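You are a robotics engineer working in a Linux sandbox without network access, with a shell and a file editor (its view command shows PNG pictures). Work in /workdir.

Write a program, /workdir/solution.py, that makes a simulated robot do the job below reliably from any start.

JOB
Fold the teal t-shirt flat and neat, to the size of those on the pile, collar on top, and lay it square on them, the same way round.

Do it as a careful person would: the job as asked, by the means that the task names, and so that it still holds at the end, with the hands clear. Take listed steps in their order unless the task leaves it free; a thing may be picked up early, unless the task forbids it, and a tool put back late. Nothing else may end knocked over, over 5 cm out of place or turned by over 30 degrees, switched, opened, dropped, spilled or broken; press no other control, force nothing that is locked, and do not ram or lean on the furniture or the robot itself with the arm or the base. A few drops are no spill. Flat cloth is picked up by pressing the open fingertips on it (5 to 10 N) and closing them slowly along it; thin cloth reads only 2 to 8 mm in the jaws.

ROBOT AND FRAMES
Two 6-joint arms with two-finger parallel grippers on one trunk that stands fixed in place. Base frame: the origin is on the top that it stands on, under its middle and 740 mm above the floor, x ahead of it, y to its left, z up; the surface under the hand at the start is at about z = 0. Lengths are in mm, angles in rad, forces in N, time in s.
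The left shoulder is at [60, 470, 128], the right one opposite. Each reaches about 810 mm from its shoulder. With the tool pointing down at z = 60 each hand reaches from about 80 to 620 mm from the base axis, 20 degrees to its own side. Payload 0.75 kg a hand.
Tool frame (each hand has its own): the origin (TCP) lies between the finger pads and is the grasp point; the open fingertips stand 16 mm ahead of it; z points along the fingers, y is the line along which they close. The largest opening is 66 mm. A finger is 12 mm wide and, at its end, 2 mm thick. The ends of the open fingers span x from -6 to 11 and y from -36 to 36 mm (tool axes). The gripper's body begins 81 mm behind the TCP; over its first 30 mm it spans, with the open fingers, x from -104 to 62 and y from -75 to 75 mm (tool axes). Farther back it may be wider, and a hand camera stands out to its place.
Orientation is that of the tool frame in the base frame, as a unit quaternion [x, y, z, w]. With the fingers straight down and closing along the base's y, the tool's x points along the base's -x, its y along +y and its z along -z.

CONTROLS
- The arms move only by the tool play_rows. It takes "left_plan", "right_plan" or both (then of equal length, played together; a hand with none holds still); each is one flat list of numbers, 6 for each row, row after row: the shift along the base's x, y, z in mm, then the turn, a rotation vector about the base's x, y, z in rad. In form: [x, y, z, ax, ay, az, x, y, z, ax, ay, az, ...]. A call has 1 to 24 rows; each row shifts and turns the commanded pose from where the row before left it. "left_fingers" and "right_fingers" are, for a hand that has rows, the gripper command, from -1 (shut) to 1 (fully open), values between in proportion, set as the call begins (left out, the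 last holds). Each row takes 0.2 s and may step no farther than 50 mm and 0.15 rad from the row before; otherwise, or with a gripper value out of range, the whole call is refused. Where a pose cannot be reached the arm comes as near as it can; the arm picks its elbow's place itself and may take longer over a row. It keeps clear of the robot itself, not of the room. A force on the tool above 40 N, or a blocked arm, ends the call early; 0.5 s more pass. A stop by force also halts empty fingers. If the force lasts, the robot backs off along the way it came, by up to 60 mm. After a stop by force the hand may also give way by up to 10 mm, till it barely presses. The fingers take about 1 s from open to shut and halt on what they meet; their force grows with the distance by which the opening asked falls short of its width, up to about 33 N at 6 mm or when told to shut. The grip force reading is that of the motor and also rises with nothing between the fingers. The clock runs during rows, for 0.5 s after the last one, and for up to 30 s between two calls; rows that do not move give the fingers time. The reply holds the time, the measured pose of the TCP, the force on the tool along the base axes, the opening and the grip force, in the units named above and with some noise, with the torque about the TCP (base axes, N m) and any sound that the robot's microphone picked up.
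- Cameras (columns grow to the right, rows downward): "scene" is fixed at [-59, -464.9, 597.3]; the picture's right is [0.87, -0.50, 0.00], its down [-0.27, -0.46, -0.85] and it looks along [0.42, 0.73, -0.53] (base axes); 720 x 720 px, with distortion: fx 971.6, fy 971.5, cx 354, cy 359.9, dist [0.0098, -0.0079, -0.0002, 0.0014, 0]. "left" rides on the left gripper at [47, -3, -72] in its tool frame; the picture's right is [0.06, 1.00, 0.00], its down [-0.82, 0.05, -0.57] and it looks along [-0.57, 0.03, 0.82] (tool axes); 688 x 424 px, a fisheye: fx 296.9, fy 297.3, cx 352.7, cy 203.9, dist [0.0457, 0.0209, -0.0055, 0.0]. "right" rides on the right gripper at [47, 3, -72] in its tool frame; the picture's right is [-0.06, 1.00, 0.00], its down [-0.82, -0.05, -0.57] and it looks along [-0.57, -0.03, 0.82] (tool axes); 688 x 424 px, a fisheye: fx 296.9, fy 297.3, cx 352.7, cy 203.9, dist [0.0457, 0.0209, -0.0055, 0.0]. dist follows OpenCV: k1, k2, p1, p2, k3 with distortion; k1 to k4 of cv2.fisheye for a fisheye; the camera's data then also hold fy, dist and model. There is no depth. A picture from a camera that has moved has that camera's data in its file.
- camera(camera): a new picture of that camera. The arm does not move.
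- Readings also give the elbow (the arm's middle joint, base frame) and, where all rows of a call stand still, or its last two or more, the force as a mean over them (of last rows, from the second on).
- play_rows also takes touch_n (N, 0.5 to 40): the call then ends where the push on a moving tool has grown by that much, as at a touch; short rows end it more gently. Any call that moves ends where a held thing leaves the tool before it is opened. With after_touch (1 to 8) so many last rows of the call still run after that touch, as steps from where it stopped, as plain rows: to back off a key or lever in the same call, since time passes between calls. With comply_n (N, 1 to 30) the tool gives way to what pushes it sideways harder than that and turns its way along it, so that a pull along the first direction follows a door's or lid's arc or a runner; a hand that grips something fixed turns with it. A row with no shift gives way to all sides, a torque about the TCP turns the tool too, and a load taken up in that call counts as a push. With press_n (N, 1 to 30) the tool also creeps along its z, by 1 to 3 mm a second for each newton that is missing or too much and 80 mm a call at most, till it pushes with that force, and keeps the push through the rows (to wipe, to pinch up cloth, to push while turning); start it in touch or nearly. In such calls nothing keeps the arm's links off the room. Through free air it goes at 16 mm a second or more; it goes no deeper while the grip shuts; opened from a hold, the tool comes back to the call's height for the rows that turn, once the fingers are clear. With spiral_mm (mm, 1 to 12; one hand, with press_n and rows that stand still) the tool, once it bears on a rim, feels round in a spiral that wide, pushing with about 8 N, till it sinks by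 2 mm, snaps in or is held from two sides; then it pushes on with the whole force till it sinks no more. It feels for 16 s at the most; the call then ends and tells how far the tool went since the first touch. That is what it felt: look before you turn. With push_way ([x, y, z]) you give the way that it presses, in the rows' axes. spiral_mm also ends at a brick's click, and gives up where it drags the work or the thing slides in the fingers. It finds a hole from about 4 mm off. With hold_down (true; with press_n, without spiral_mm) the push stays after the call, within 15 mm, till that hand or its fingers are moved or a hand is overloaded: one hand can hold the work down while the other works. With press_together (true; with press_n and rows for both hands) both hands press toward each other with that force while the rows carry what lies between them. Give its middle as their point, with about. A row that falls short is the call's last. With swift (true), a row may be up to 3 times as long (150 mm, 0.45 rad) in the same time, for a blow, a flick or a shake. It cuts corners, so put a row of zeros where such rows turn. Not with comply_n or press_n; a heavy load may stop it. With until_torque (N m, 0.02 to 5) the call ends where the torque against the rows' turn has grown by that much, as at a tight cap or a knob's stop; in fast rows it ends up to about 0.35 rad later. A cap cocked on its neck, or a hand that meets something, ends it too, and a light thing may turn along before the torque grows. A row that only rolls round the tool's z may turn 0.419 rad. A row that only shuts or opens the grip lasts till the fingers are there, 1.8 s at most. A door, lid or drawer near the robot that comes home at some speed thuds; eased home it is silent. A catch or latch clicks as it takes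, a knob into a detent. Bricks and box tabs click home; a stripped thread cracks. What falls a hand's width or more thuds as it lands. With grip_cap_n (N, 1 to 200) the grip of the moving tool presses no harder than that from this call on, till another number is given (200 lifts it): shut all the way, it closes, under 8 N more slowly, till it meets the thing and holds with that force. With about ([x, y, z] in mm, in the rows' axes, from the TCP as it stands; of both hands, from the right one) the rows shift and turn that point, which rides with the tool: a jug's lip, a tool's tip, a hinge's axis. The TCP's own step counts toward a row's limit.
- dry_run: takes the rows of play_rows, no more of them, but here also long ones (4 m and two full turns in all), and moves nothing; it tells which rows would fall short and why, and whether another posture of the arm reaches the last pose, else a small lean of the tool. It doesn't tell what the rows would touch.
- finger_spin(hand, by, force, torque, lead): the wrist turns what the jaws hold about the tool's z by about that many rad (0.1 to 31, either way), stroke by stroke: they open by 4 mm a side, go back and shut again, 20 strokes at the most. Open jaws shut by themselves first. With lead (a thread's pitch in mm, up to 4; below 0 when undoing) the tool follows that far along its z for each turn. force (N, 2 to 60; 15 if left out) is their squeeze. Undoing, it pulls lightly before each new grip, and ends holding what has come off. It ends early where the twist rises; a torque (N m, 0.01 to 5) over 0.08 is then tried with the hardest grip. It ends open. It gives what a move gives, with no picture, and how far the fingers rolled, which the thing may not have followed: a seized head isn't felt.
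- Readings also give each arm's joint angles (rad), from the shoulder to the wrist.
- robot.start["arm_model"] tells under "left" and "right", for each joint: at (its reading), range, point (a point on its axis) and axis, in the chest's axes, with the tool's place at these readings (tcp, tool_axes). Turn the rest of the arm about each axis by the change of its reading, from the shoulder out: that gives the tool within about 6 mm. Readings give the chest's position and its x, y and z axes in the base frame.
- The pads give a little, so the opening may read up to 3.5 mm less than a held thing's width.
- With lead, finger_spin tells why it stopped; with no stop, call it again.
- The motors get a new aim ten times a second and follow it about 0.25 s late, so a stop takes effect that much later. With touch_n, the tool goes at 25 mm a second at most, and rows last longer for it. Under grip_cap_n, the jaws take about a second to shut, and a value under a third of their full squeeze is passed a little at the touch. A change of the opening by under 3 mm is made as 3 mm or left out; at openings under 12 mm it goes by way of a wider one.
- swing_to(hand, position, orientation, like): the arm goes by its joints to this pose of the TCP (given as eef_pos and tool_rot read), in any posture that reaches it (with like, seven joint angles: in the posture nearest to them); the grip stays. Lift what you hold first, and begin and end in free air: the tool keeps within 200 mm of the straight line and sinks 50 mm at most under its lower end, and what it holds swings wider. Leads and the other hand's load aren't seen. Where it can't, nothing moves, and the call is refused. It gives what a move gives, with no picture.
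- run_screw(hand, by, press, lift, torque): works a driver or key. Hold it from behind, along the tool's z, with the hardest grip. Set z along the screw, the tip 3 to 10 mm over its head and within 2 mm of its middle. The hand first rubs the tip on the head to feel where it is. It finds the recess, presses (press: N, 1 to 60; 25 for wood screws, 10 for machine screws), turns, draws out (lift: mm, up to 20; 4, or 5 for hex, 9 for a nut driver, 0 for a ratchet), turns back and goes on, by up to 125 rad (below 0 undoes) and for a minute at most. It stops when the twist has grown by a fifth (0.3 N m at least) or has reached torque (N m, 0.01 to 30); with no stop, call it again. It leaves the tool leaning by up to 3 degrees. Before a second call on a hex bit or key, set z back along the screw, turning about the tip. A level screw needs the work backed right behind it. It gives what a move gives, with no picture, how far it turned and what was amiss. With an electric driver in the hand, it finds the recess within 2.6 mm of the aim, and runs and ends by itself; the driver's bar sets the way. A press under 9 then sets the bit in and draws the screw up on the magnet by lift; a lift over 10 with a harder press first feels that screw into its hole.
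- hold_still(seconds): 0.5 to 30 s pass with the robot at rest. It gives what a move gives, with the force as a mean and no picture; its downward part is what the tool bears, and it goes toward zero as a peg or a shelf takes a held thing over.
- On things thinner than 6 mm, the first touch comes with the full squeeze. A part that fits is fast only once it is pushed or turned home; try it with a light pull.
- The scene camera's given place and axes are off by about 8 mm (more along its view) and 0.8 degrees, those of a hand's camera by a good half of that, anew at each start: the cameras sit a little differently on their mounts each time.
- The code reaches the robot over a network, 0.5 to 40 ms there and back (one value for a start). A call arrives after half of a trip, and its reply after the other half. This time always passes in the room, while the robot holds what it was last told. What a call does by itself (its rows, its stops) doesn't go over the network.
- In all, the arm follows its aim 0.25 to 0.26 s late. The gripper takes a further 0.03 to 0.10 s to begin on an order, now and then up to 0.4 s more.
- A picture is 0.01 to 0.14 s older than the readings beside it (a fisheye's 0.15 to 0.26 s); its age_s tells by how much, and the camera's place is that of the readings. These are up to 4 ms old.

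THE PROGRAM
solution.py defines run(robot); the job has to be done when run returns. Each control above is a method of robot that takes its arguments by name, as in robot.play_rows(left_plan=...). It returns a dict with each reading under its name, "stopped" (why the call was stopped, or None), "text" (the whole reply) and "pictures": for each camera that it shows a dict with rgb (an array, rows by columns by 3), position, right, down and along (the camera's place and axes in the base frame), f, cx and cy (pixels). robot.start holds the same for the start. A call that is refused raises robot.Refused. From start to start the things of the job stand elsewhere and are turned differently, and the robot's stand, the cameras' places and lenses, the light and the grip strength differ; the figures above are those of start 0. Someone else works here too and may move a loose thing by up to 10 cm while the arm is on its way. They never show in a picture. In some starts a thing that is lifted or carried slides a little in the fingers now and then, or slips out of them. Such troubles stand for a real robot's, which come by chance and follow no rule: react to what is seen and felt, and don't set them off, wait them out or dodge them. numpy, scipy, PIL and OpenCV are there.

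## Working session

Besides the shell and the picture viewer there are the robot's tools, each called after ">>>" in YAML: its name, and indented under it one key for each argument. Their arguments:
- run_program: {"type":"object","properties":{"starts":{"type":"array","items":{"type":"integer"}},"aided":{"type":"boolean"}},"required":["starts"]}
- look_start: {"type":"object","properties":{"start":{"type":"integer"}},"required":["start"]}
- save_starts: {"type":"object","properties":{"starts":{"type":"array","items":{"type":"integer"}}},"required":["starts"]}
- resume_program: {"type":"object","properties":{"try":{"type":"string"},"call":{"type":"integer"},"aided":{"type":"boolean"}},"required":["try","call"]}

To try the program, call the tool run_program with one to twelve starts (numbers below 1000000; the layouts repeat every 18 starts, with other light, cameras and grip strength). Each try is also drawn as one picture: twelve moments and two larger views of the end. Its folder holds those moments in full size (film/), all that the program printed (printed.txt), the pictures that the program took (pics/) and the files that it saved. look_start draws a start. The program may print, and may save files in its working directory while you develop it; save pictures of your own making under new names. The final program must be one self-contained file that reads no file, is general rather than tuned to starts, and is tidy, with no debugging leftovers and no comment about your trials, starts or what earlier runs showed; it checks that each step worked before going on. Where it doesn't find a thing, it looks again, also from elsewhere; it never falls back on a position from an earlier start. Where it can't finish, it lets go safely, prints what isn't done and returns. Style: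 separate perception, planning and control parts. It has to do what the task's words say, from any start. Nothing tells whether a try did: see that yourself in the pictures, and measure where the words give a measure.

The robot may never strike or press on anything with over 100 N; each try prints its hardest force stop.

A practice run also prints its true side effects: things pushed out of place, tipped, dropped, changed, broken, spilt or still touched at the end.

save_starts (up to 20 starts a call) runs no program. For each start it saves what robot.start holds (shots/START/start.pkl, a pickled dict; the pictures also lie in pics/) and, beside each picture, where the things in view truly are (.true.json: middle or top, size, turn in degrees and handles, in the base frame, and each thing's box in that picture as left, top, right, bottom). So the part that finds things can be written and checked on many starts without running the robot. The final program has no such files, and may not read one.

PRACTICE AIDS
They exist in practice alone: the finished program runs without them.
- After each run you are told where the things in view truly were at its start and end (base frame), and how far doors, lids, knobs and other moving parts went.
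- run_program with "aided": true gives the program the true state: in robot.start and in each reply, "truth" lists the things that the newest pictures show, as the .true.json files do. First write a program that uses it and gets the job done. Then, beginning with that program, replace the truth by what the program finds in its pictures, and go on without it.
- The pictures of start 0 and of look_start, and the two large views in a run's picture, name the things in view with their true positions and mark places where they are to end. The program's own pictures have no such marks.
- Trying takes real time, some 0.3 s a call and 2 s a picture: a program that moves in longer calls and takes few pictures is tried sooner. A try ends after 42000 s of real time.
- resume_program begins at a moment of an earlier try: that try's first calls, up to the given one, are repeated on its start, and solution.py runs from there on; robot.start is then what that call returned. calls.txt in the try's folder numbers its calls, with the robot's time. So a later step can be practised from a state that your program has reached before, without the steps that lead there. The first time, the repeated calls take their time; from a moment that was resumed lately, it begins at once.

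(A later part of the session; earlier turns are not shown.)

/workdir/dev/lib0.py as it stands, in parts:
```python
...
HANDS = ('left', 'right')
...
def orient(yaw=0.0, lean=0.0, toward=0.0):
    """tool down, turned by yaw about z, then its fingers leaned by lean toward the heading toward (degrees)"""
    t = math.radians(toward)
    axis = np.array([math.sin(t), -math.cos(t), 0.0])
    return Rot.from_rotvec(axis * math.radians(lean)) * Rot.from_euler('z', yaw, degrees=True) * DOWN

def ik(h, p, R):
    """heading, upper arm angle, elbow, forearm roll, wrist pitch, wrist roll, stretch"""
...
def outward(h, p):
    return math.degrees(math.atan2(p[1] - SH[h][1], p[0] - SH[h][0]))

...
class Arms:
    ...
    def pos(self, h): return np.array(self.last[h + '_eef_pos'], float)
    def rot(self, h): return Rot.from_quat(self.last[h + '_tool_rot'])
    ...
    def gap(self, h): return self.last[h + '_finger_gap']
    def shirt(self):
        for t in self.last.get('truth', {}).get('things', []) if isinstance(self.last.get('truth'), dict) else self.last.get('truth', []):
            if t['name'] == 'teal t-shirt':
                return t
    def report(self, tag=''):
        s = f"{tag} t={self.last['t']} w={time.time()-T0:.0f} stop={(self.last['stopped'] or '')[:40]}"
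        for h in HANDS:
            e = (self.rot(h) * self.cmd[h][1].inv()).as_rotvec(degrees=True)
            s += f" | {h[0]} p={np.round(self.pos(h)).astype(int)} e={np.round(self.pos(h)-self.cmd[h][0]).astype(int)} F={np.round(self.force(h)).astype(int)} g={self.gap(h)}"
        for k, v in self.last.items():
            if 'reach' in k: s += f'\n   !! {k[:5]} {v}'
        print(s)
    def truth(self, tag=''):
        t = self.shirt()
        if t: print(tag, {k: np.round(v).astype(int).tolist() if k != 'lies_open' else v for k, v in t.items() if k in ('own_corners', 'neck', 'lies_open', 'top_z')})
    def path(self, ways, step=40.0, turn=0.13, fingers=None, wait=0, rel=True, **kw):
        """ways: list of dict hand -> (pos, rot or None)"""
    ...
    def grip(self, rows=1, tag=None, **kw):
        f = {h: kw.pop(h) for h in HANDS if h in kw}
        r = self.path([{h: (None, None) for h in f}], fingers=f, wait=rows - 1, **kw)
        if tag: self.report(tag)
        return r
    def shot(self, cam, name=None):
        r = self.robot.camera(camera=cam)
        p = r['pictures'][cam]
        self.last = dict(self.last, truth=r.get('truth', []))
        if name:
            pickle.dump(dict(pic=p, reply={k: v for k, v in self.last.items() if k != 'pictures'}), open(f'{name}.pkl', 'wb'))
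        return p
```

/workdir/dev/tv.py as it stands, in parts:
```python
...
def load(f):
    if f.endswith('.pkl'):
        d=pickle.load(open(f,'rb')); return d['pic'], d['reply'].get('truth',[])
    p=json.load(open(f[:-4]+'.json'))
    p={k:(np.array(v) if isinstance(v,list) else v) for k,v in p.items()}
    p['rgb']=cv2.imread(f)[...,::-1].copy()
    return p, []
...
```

View /workdir/tmp/m.jpg

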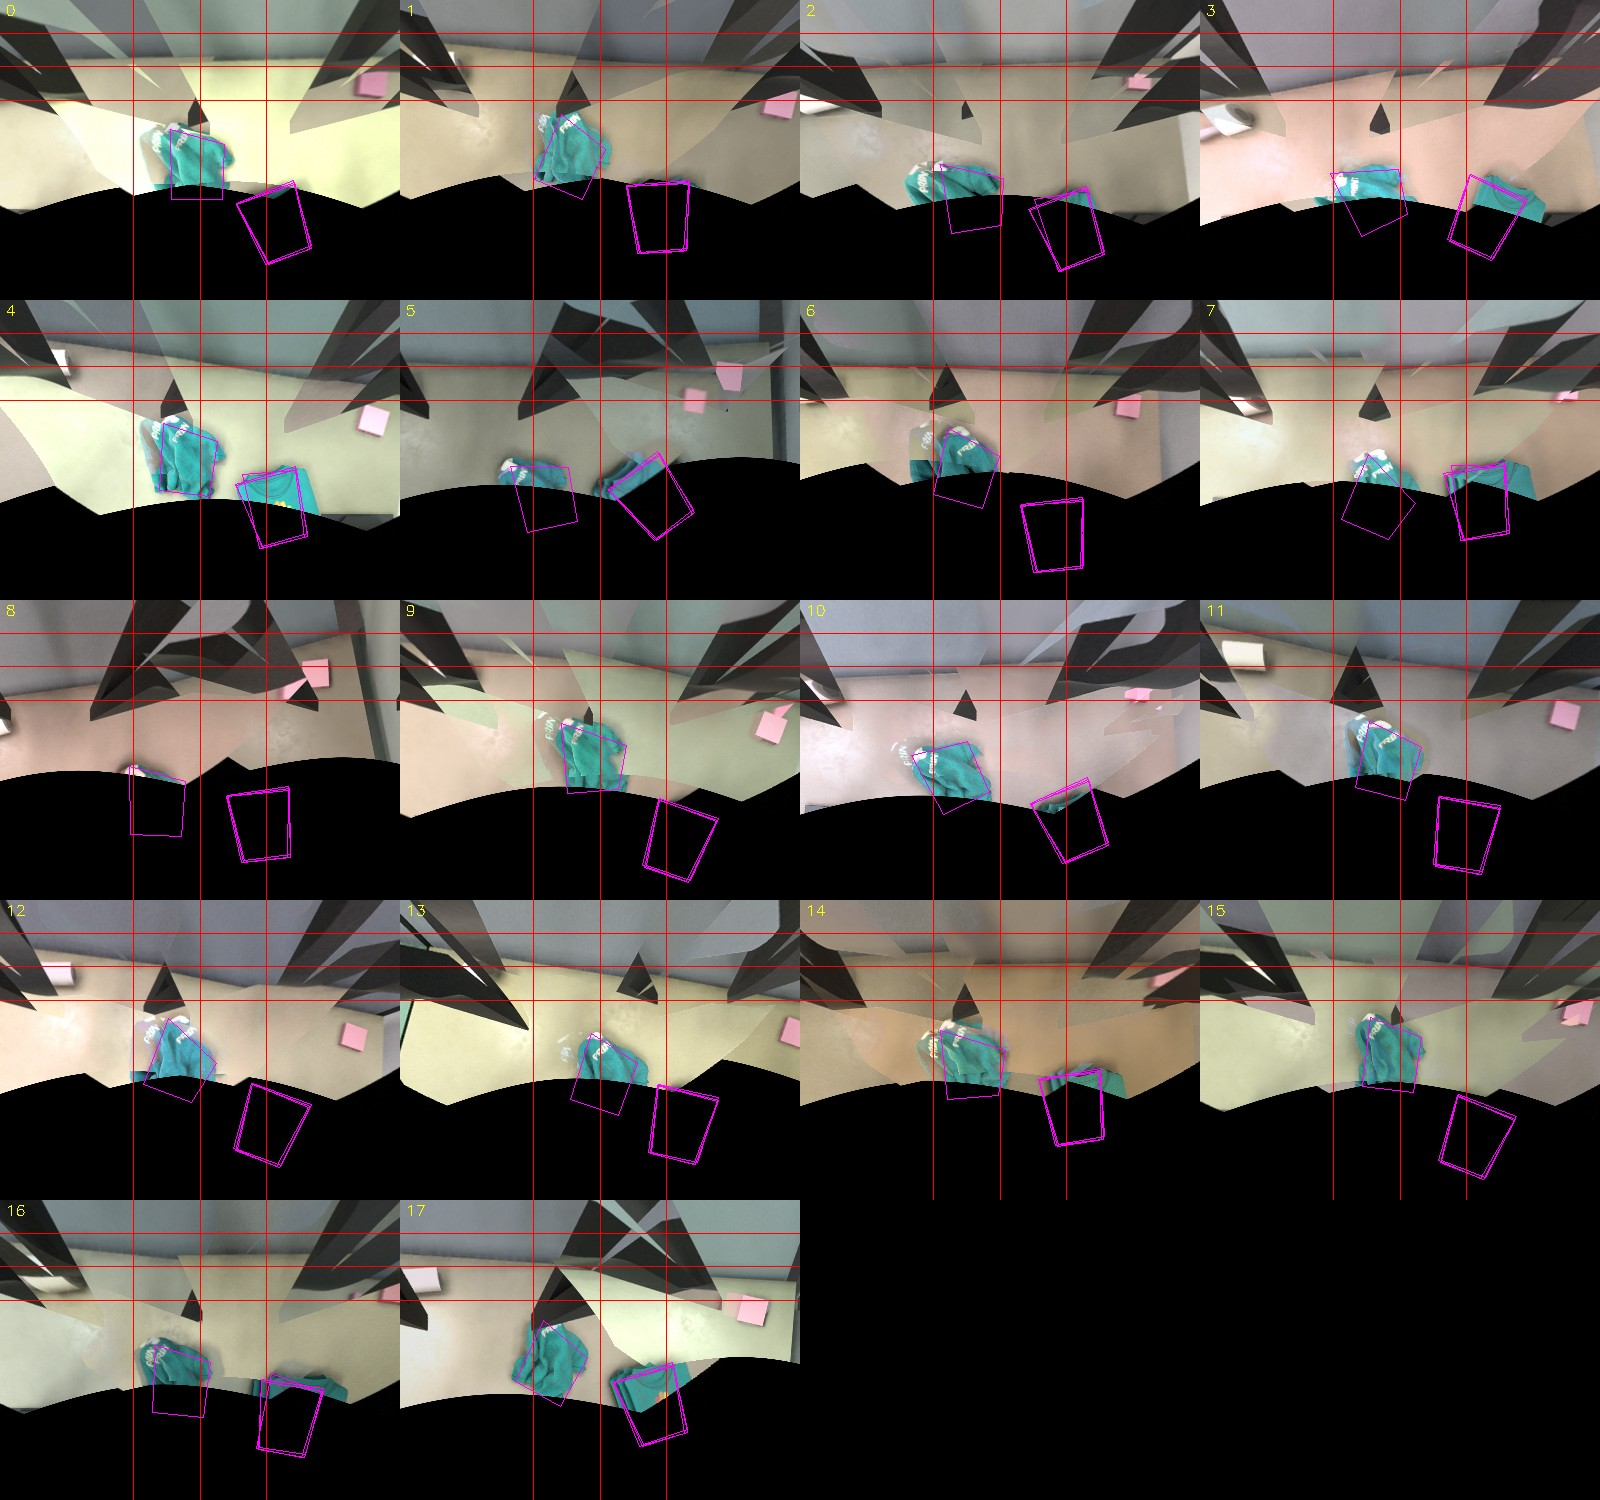

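```bash
cd /workdir/dev
cat > lib1.py <<'EOF'
TIP = 16.0
HULL = np.array([[x, y, z] for x in (-104, 62) for y in (-75, 75) for z in (-81, -111)] + [[-150, -35, -130], [-150, 35, -130], [47, 0, -60]], float)
HULL[:8, 1] *= np.where(HULL[:8, 0] < 0, 0.5, 1)
HULL = np.vstack([HULL, [[-35, 75, -81], [-35, -75, -81]]])
WALL = dict(n=np.array([1.0, 0, 0]), d=580.0, z=0.0)

def tcp_of(tip, R):
    return np.array(tip, float) - TIP * R.as_matrix()[:, 2]

def feasible(h, tip, R, dmax=592):
    p = tcp_of(tip, R)
    q = ik(h, p, R)
    P = p + R.apply(HULL)
    return q[6] < dmax and 0.2 < q[4] < 2.12 and abs(q[5]) < 2.9 and abs(q[3]) < 2 and q[1] < 1.38 and q[2] < 2.85 and (P @ WALL['n']).max() < WALL['d'] - 15 and P[:, 2].min() > WALL['z'] + 15

def grasp_pose(h, tip, close, tol=30, also=(), lean0=0.0, yaws=None):
    """closing line level, heading close (deg); returns yaw, lean (about the closing line; + = fingers toward heading yaw)"""
    best = None
    for base in ((close - 90, close + 90) if yaws is None else yaws):
        for dev in np.arange(-tol, tol + 1, 5):
            yaw = (base + dev + 180) % 360 - 180
            for lean in sorted(np.arange(-50, 51, 2.5), key=lambda l: abs(l - lean0)):
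                R = orient(yaw, lean, yaw)
                if feasible(h, tip, R):
                    rel = abs((yaw - outward(h, tip) + 180) % 360 - 180)
                    cost = abs(lean - lean0) + 0.6 * abs(dev) + 0.1 * rel
                    if best is None or cost < best[0]:
                        if all(carry_rot(h, p, R, quiet=True) is not None for p in also):
                            best = (cost, yaw, lean)
                    break
    if best is None:
        return None
    return best

def carry_rot(h, tip, R, quiet=False):
    """R tilted as little as possible so that tip is reached"""
    for tilt in np.arange(0, 70, 2.0):
        for dh in ((0,) if tilt == 0 else (0, -30, 30, -60, 60)):
            t = math.radians(outward(h, tip) + dh)
            Q = Rot.from_rotvec(np.array([math.sin(t), -math.cos(t), 0]) * math.radians(tilt)) * R
            if feasible(h, tip, Q):
                return Q
    if quiet:
        return None
    print('  no carry pose', h, np.round(tip))
    return R

class Lab(Arms):
    def tip(self, h): return self.pos(h) + TIP * self.rot(h).as_matrix()[:, 2]
    def tips(self, ways, base=None, tag=None, **kw):
        """ways: list of dict hand -> tip or (tip, R)"""
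        out = []
        for w in ways:
            o = {}
            for h, v in w.items():
                if isinstance(v, tuple):
                    tip, R = v
                else:
                    tip, R = v, self.base[h]
                R = carry_rot(h, tip, R)
                o[h] = (tcp_of(tip, R), R)
            out.append(o)
        r = self.path(out, **kw)
        if tag or r['stopped']: self.report(tag or '')
        return r
    def pinch(self, grasps, opening=0.1, press=6, above=90, surface=0):
        """grasps: hand -> (xy, yaw, lean)"""
        z0 = WALL['z']
        R = {h: orient(g[1], g[2], g[1]) for h, g in grasps.items()}
        at = lambda z: {h: (np.r_[g[0][:2], z0 + z], R[h]) for h, g in grasps.items()}
        ways = []
        if any(self.tip(h)[2] < z0 + above - 30 for h in grasps):
            ways.append({h: (np.r_[self.tip(h)[:2], max(self.tip(h)[2], z0 + above)], self.rot(h)) for h in grasps})
        self.tips(ways + [at(above), at(surface + 40)], fingers={h: opening for h in grasps}, step=45, turn=0.145)
        self.tips([at(surface + 10)], step=20)
        self.grip(rows=5, **{h: opening for h in grasps}, press_n=press, push_way=[0, 0, -1])
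        self.grip(rows=6, **{h: -1 for h in grasps}, press_n=press, push_way=[0, 0, -1])
        print('pinch', self.last['t'], {h: (np.round(self.tip(h) - np.r_[g[0][:2], z0]).tolist(), round(g[1]), g[2], self.gap(h)) for h, g in grasps.items()})
        for h, g in grasps.items():
            self.base[h] = orient(g[1])
        self.tips([{h: (self.tip(h) + [0, 0, 35], R[h]) for h in grasps}], step=18)
    def let_go(self, hands, shift=(0, 0), opening=0.0, up=80):
        self.grip(rows=1, **{h: opening for h in hands})
        self.tips([{h: (self.tip(h) + [*shift, 15], self.rot(h)) for h in hands}, {h: self.tip(h) + [*shift, up] for h in hands}], step=30)
    def look(self, name, x=170, y=130):
        self.tips([dict(left=(np.array([x, y, 330.]), orient()), right=(np.array([300, -330, 250.]), orient()))], fingers=dict(left=1, right=1), step=48, turn=0.145)
        self.shot('left', name); self.truth(name)

def unit(v): return np.array(v, float) / np.linalg.norm(v)
def heading(v): return math.degrees(math.atan2(v[1], v[0]))
def arc(a, b, height, n=6):
    a, b = np.array(a, float), np.array(b, float)
    return [a + (b - a) * (1 - math.cos(t)) / 2 + [0, 0, height * math.sin(t)] for t in np.linspace(0, math.pi, n + 1)[1:]]
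EOF
cat > e5.py <<'EOF'
VAR = {(312, 22): 0, (338, 93): 1, (330, 46): 4, (305, 108): 6, (219, 73): 7, (335, 42): 9, (285, 159): 10, (327, 42): 11, (327, 69): 12, (286, -5): 13, (317, 104): 14, (266, 68): 16}

def own(A):
    A.shot('scene')
    t = A.shirt()
    return np.array(t['own_corners'], float), np.array(t['neck'], float)

def pick(A, pts, closes, tol=30, **kw):
    g = {}
    for h, p in pts.items():
        b = grasp_pose(h, np.r_[p[:2], WALL['z']], closes[h], tol) or grasp_pose(h, np.r_[p[:2], WALL['z']], closes[h], 90)
        g[h] = (p, b[1], b[2])
    A.pinch(g, **kw)

def both(c, ang, half, z):
    n = np.array([-math.sin(math.radians(ang)), math.cos(math.radians(ang))])
    return dict(left=np.r_[np.array(c) + half * n, z + WALL['z']], right=np.r_[np.array(c) - half * n, z + WALL['z']])

def fold_one(A, p, target, close, name, height=0.3, hands=('left', 'right')):
    z0 = WALL['z']
    opts = []
    for h in hands:
        b = grasp_pose(h, np.r_[p[:2], z0], close, 30, also=[np.r_[target[:2], z0 + 15]])
        if b: opts.append((b[0], h, b))
    if not opts:
        print('cannot reach', name); return
    _, h, b = min(opts)
    o = 'left' if h == 'right' else 'right'
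    A.tips([{o: (np.array([250, 400 if o == 'left' else -330, 220.]), orient())}], step=48, turn=0.145)
    A.pinch({h: (p, b[1], b[2])})
    D = np.linalg.norm(target[:2] - p[:2])
    A.tips([{h: w} for w in arc(np.r_[p[:2], z0 + 20], np.r_[target[:2], z0 + 25], height * D - 20)], step=25)
    A.tips([{h: np.r_[target[:2], z0 + 15]}], step=15)
    A.let_go([h], shift=8 * unit(target[:2] - p[:2]))

def run(robot):
    A = Lab(robot); A.base = {h: orient() for h in HANDS}
    t = A.shirt()
    k = VAR[tuple(int(v) for v in t['centre'][:2])]
    c = np.array(t['own_corners'], float)
    z0 = WALL['z'] = c[0, 2] - 1
    WALL['d'] = 600
    cen = np.array(t['centre'])
    # A
    pick(A, dict(left=c[3] + 6 * unit(cen - c[3]), right=c[2] + 4 * unit(cen - c[2])), dict(left=heading(c[3] - cen) + 60, right=heading(c[2] - cen) + 60), opening=0.3)
    A.tips([{h: A.tip(h) + [0, 0, 150] for h in HANDS}], step=40)
    A.base = dict(left=orient(0), right=orient(0))
    A.tips([both((250, 110), 0, 170, 370), both((170, 130), 0, 225, 370)], step=35, tag='hang')
    A.shot('scene'); A.truth('hang')
    A.tips([both((150, 130), 0, 225, 300), both((200, 120), 0, 225, 220), both((290, 100), 0, 225, 130), both((400, 80), 0, 225, 70), both((450, 70), 0, 225, 40)], step=30, tag='laidA')
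    A.let_go(HANDS)
    A.look('A')
    # B
    c, neck = own(A)
    l, r = (c[0], c[1]) if c[0, 1] > c[1, 1] else (c[1], c[0])
    ax = heading(l - r) - 90
    pick(A, dict(left=l, right=r), dict(left=ax + (0 if k % 2 else -45), right=ax + (0 if k % 2 else 45)), tol=20)
    half = max(140, np.linalg.norm(l - r) / 2)
    mid = (l + r)[:2] / 2
    A.tips([both(mid + [60, 0], 0, half, 150), both(mid + [120, 0], 0, half, 320), both((260, 140), 0, 146, 480)], step=35, tag='hangB')
    A.shot('scene'); A.truth('hangB')
    ang = -8
    e = np.array([math.cos(math.radians(ang)), math.sin(math.radians(ang))]); n = np.array([-e[1], e[0]])
    end = np.array([505, 110.])
    A.tips([both(end - s * e, ang, 146, z) for s, z in ((400, 470), (400, 400), (350, 300), (260, 200), (150, 110), (50, 50), (0, 25))], step=30, tag='laidB')
    A.tips([both(end, ang, 146, 12)], step=15)
    A.let_go(HANDS, shift=5 * e)
    A.look('B')
    # C
    c, neck = own(A)
    hem = (c[0] + c[1]) / 2
    e = unit((hem - neck)[:2]); n = np.array([-e[1], e[0]])
    def mirror(p, side):
        u = (p[:2] - hem[:2]) @ n
        return np.r_[p[:2] + 2 * (side * 80 - u) * n, z0]
    for side in (-1, 1):
        for what in (('sleeve', 'hem') if k in (0, 4, 7, 9, 12, 13) else ('hem', 'sleeve')):
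            c, neck = own(A)
            pair = c[:2] if what == 'hem' else c[2:]
            i = np.argmax([side * (q[:2] - hem[:2]) @ n for q in pair]) if side < 0 else 1 - idx[what]
            if side < 0: idx = dict(locals().get('idx', {}), **{what: i})
            p = pair[i]
            fold_one(A, p, mirror(p, side), heading(n), what)
        A.look(f'C{side + 1}')
EOF
cat lib0.py lib1.py e5.py > ../solution.py
cat > fake.py <<'EOF'
# kinematics-only stand-in to catch python errors before a real run
import pickle, json, numpy as np, sys, os, importlib.util
from scipy.spatial.transform import Rotation as Rot
class Fake:
    class Refused(Exception): pass
    def __init__(s, n):
        s.start=pickle.load(open(f'/workdir/shots/{n}/start.pkl','rb'))
        th={}
        for c in ['scene','left','right']:
            for t in json.load(open(f'/workdir/shots/{n}/pics/000_{c}.true.json'))['things']: th[(t['name'],tuple(t['centre']))]=t
        s.start['truth']=s.truth=list(th.values()); s.st={k:v for k,v in s.start.items()}; s.ncam=0
    def play_rows(s, **k):
        s.st=dict(s.st); n=0
        for h in ('left','right'):
            if h+'_plan' in k:
                r=np.reshape(k[h+'_plan'],(-1,6)); n=len(r); assert n<=24
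                assert np.linalg.norm(r[:,:3],axis=1).max()<=50 and np.linalg.norm(r[:,3:],axis=1).max()<=.15
                s.st[h+'_eef_pos']=list(s.st[h+'_eef_pos']+r[:,:3].sum(0))
                R=Rot.from_quat(s.st[h+'_tool_rot'])
                for v in r: R=Rot.from_rotvec(v[3:])*R
                s.st[h+'_tool_rot']=list(R.as_quat())
                if h+'_fingers' in k: s.st[h+'_finger_gap']=max(3,33*(k[h+'_fingers']+1))
            else: assert h+'_fingers' not in k
        s.st['t']=round(s.st['t']+.2*n+.5,1)
        return s.st
    def camera(s, camera):
        s.ncam+=1
        if s.ncam>1:
            t=[t for t in s.truth if 'own_corners' in t][0]
            if s.ncam<5: t['own_corners']=[[170,270,0],[170,-20,0],[450,-150,0],[450,290,0]]; t['neck']=[400,80,0]
            else: t['own_corners']=[[525,255,0],[485,-35,0],[200,-70,0],[260,370,0]]; t['neck']=[110,165,0]
        return dict(pictures=s.start['pictures'],truth=s.truth)
os.chdir('/workdir/tmp')
spec=importlib.util.spec_from_file_location('sol','/workdir/solution.py'); m=importlib.util.module_from_spec(spec); spec.loader.exec_module(m)
for n in sys.argv[1:]:
    f=Fake(n); m.run(f); print('t',f.st['t'])
EOF
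time python3 fake.py 0 | cut -c1-200
```

```text
pinch 6.8 {'left': ([0.0, 0.0, 10.0], -65, np.float64(0.0), 3), 'right': ([0.0, 0.0, 10.0], 71, np.float64(0.0), 3)}
hang t=12.3 w=0 stop= | l p=[169 356 386] e=[0 0 0] F=[ 0 -1  0] g=3 | r p=[170 -97 386] e=[0 0 0] F=[-1  0  0] g=3
hang {'top_z': 69, 'own_corners': [[281, 36, 1], [272, 12, 1], [329, -67, 1], [214, 90, 1]], 'lies_open': 0.25, 'neck': [322, 68, 1]}
laidA t=16.6 w=0 stop= | l p=[448 295  56] e=[0 0 0] F=[ 0 -1  0] g=3 | r p=[ 448 -155   56] e=[0 0 0] F=[-1  0  0] g=3
A {'top_z': 69, 'own_corners': [[170, 270, 0], [170, -20, 0], [450, -150, 0], [450, 290, 0]], 'lies_open': 0.25, 'neck': [400, 80, 0]}
pinch 29.3 {'left': ([0.0, 0.0, 10.0], -135, np.float64(0.0), 3), 'right': ([0.0, 0.0, 10.0], 135, np.float64(0.0), 3)}
hangB t=33.7 w=0 stop= | l p=[255 290 495] e=[0 0 0] F=[ 0 -1  0] g=3 | r p=[255 -18 490] e=[0 0 0] F=[-1  0  0] g=3
hangB {'top_z': 69, 'own_corners': [[170, 270, 0], [170, -20, 0], [450, -150, 0], [450, 290, 0]], 'lies_open': 0.25, 'neck': [400, 80, 0]}
laidB t=40.7 w=0 stop= | l p=[520 254  40] e=[0 0 0] F=[ 0 -1  0] g=3 | r p=[483 -36  41] e=[0 0 0] F=[-1  0  0] g=3
B {'top_z': 69, 'own_corners': [[525, 255, 0], [485, -35, 0], [200, -70, 0], [260, 370, 0]], 'lies_open': 0.25, 'neck': [110, 165, 0]}
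pinch 54.6 {'left': ([0.0, 0.0, 10.0], -8, np.float64(0.0), 3)}
pinch 72.4 {'right': ([0.0, 0.0, 10.0], 172, np.float64(-12.5), 3)}
C0 {'top_z': 69, 'own_corners': [[525, 255, 0], [485, -35, 0], [200, -70, 0], [260, 370, 0]], 'lies_open': 0.25, 'neck': [110, 165, 0]}
pinch 90.5 {'left': ([0.0, 0.0, 10.0], -8, np.float64(0.0), 3)}
pinch 107.7 {'left': ([0.0, 0.0, 10.0], 177, np.float64(-5.0), 3)}
C2 {'top_z': 69, 'own_corners': [[525, 255, 0], [485, -35, 0], [200, -70, 0], [260, 370, 0]], 'lies_open': 0.25, 'neck': [110, 165, 0]}
t 118.7
real	0m1.099s
user	0m0.976s
sys	0m0.124s
```

```bash
cd /workdir/dev; python3 - <<'EOF'
s=open('e5.py').read()
s=s.replace("""        b = grasp_pose(h, np.r_[p[:2], WALL['z']], closes[h], tol) or grasp_pose(h, np.r_[p[:2], WALL['z']], closes[h], 90)""","""        b = grasp_pose(h, np.r_[p[:2], WALL['z']], 0, tol, yaws=[closes[h]]) or grasp_pose(h, np.r_[p[:2], WALL['z']], 0, 90, yaws=[closes[h]])""")
s=s.replace("dict(left=heading(c[3] - cen) + 60, right=heading(c[2] - cen) + 60)","dict(left=10, right=15)")
s=s.replace("dict(left=ax + (0 if k % 2 else -45), right=ax + (0 if k % 2 else 45))","dict(left=ax + (0 if k % 2 else 45), right=ax + (0 if k % 2 else -45))")
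s=s.replace("    A.base = dict(left=orient(0), right=orient(0))\n","")
open('e5.py','w').write(s)
EOF
cat lib0.py lib1.py e5.py > ../solution.py; python3 fake.py 0 1 7 10| cut -c1-150 | grep -v top_z | grep -v ' w='
```

```text
pinch 6.0 {'left': ([0.0, 0.0, 10.0], 10, np.float64(0.0), 3), 'right': ([0.0, 0.0, 10.0], 15, np.float64(0.0), 3)}
pinch 26.5 {'left': ([0.0, 0.0, 10.0], 45, np.float64(0.0), 3), 'right': ([0.0, 0.0, 10.0], -45, np.float64(0.0), 3)}
pinch 50.4 {'left': ([0.0, 0.0, 10.0], -8, np.float64(0.0), 3)}
pinch 68.2 {'right': ([0.0, 0.0, 10.0], 172, np.float64(-12.5), 3)}
pinch 86.3 {'left': ([0.0, 0.0, 10.0], -8, np.float64(0.0), 3)}
pinch 103.5 {'left': ([0.0, 0.0, 10.0], 177, np.float64(-5.0), 3)}
t 114.5
pinch 5.8 {'left': ([0.0, 0.0, 10.0], 10, np.float64(0.0), 3), 'right': ([0.0, 0.0, 10.0], 15, np.float64(0.0), 3)}
pinch 25.9 {'left': ([0.0, 0.0, 10.0], 0, np.float64(0.0), 3), 'right': ([0.0, 0.0, 10.0], 0, np.float64(0.0), 3)}
pinch 53.6 {'right': ([0.0, -0.0, 10.0], 172, np.float64(-12.5), 3)}
pinch 71.4 {'left': ([0.0, 0.0, 10.0], -8, np.float64(0.0), 3)}
pinch 90.5 {'left': ([0.0, 0.0, 10.0], 177, np.float64(-5.0), 3)}
pinch 106.7 {'left': ([0.0, 0.0, 10.0], -8, np.float64(0.0), 3)}
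t 115.5
pinch 6.2 {'left': ([0.0, 0.0, 10.0], 10, np.float64(0.0), 3), 'right': ([0.0, 0.0, 10.0], 15, np.float64(0.0), 3)}
pinch 26.5 {'left': ([0.0, 0.0, 10.0], 0, np.float64(0.0), 3), 'right': ([0.0, 0.0, 10.0], 0, np.float64(0.0), 3)}
pinch 50.6 {'left': ([0.0, 0.0, 10.0], -8, np.float64(0.0), 3)}
pinch 68.4 {'right': ([0.0, -0.0, 10.0], 172, np.float64(-12.5), 3)}
pinch 86.5 {'left': ([0.0, 0.0, 10.0], -8, np.float64(0.0), 3)}
pinch 103.7 {'left': ([0.0, 0.0, 10.0], 177, np.float64(-5.0), 3)}
t 114.7
pinch 6.4 {'left': ([0.0, 0.0, 10.0], 10, np.float64(0.0), 3), 'right': ([0.0, 0.0, 10.0], 15, np.float64(17.5), 3)}
pinch 26.9 {'left': ([0.0, 0.0, 10.0], 45, np.float64(0.0), 3), 'right': ([0.0, 0.0, 10.0], -45, np.float64(0.0), 3)}
pinch 54.6 {'right': ([0.0, 0.0, 10.0], 172, np.float64(-10.0), 3)}
pinch 72.4 {'left': ([0.0, 0.0, 10.0], -8, np.float64(0.0), 3)}
pinch 91.5 {'left': ([0.0, 0.0, 10.0], 177, np.float64(-5.0), 3)}
pinch 107.7 {'left': ([0.0, 0.0, 10.0], -8, np.float64(0.0), 3)}
t 116.5
```

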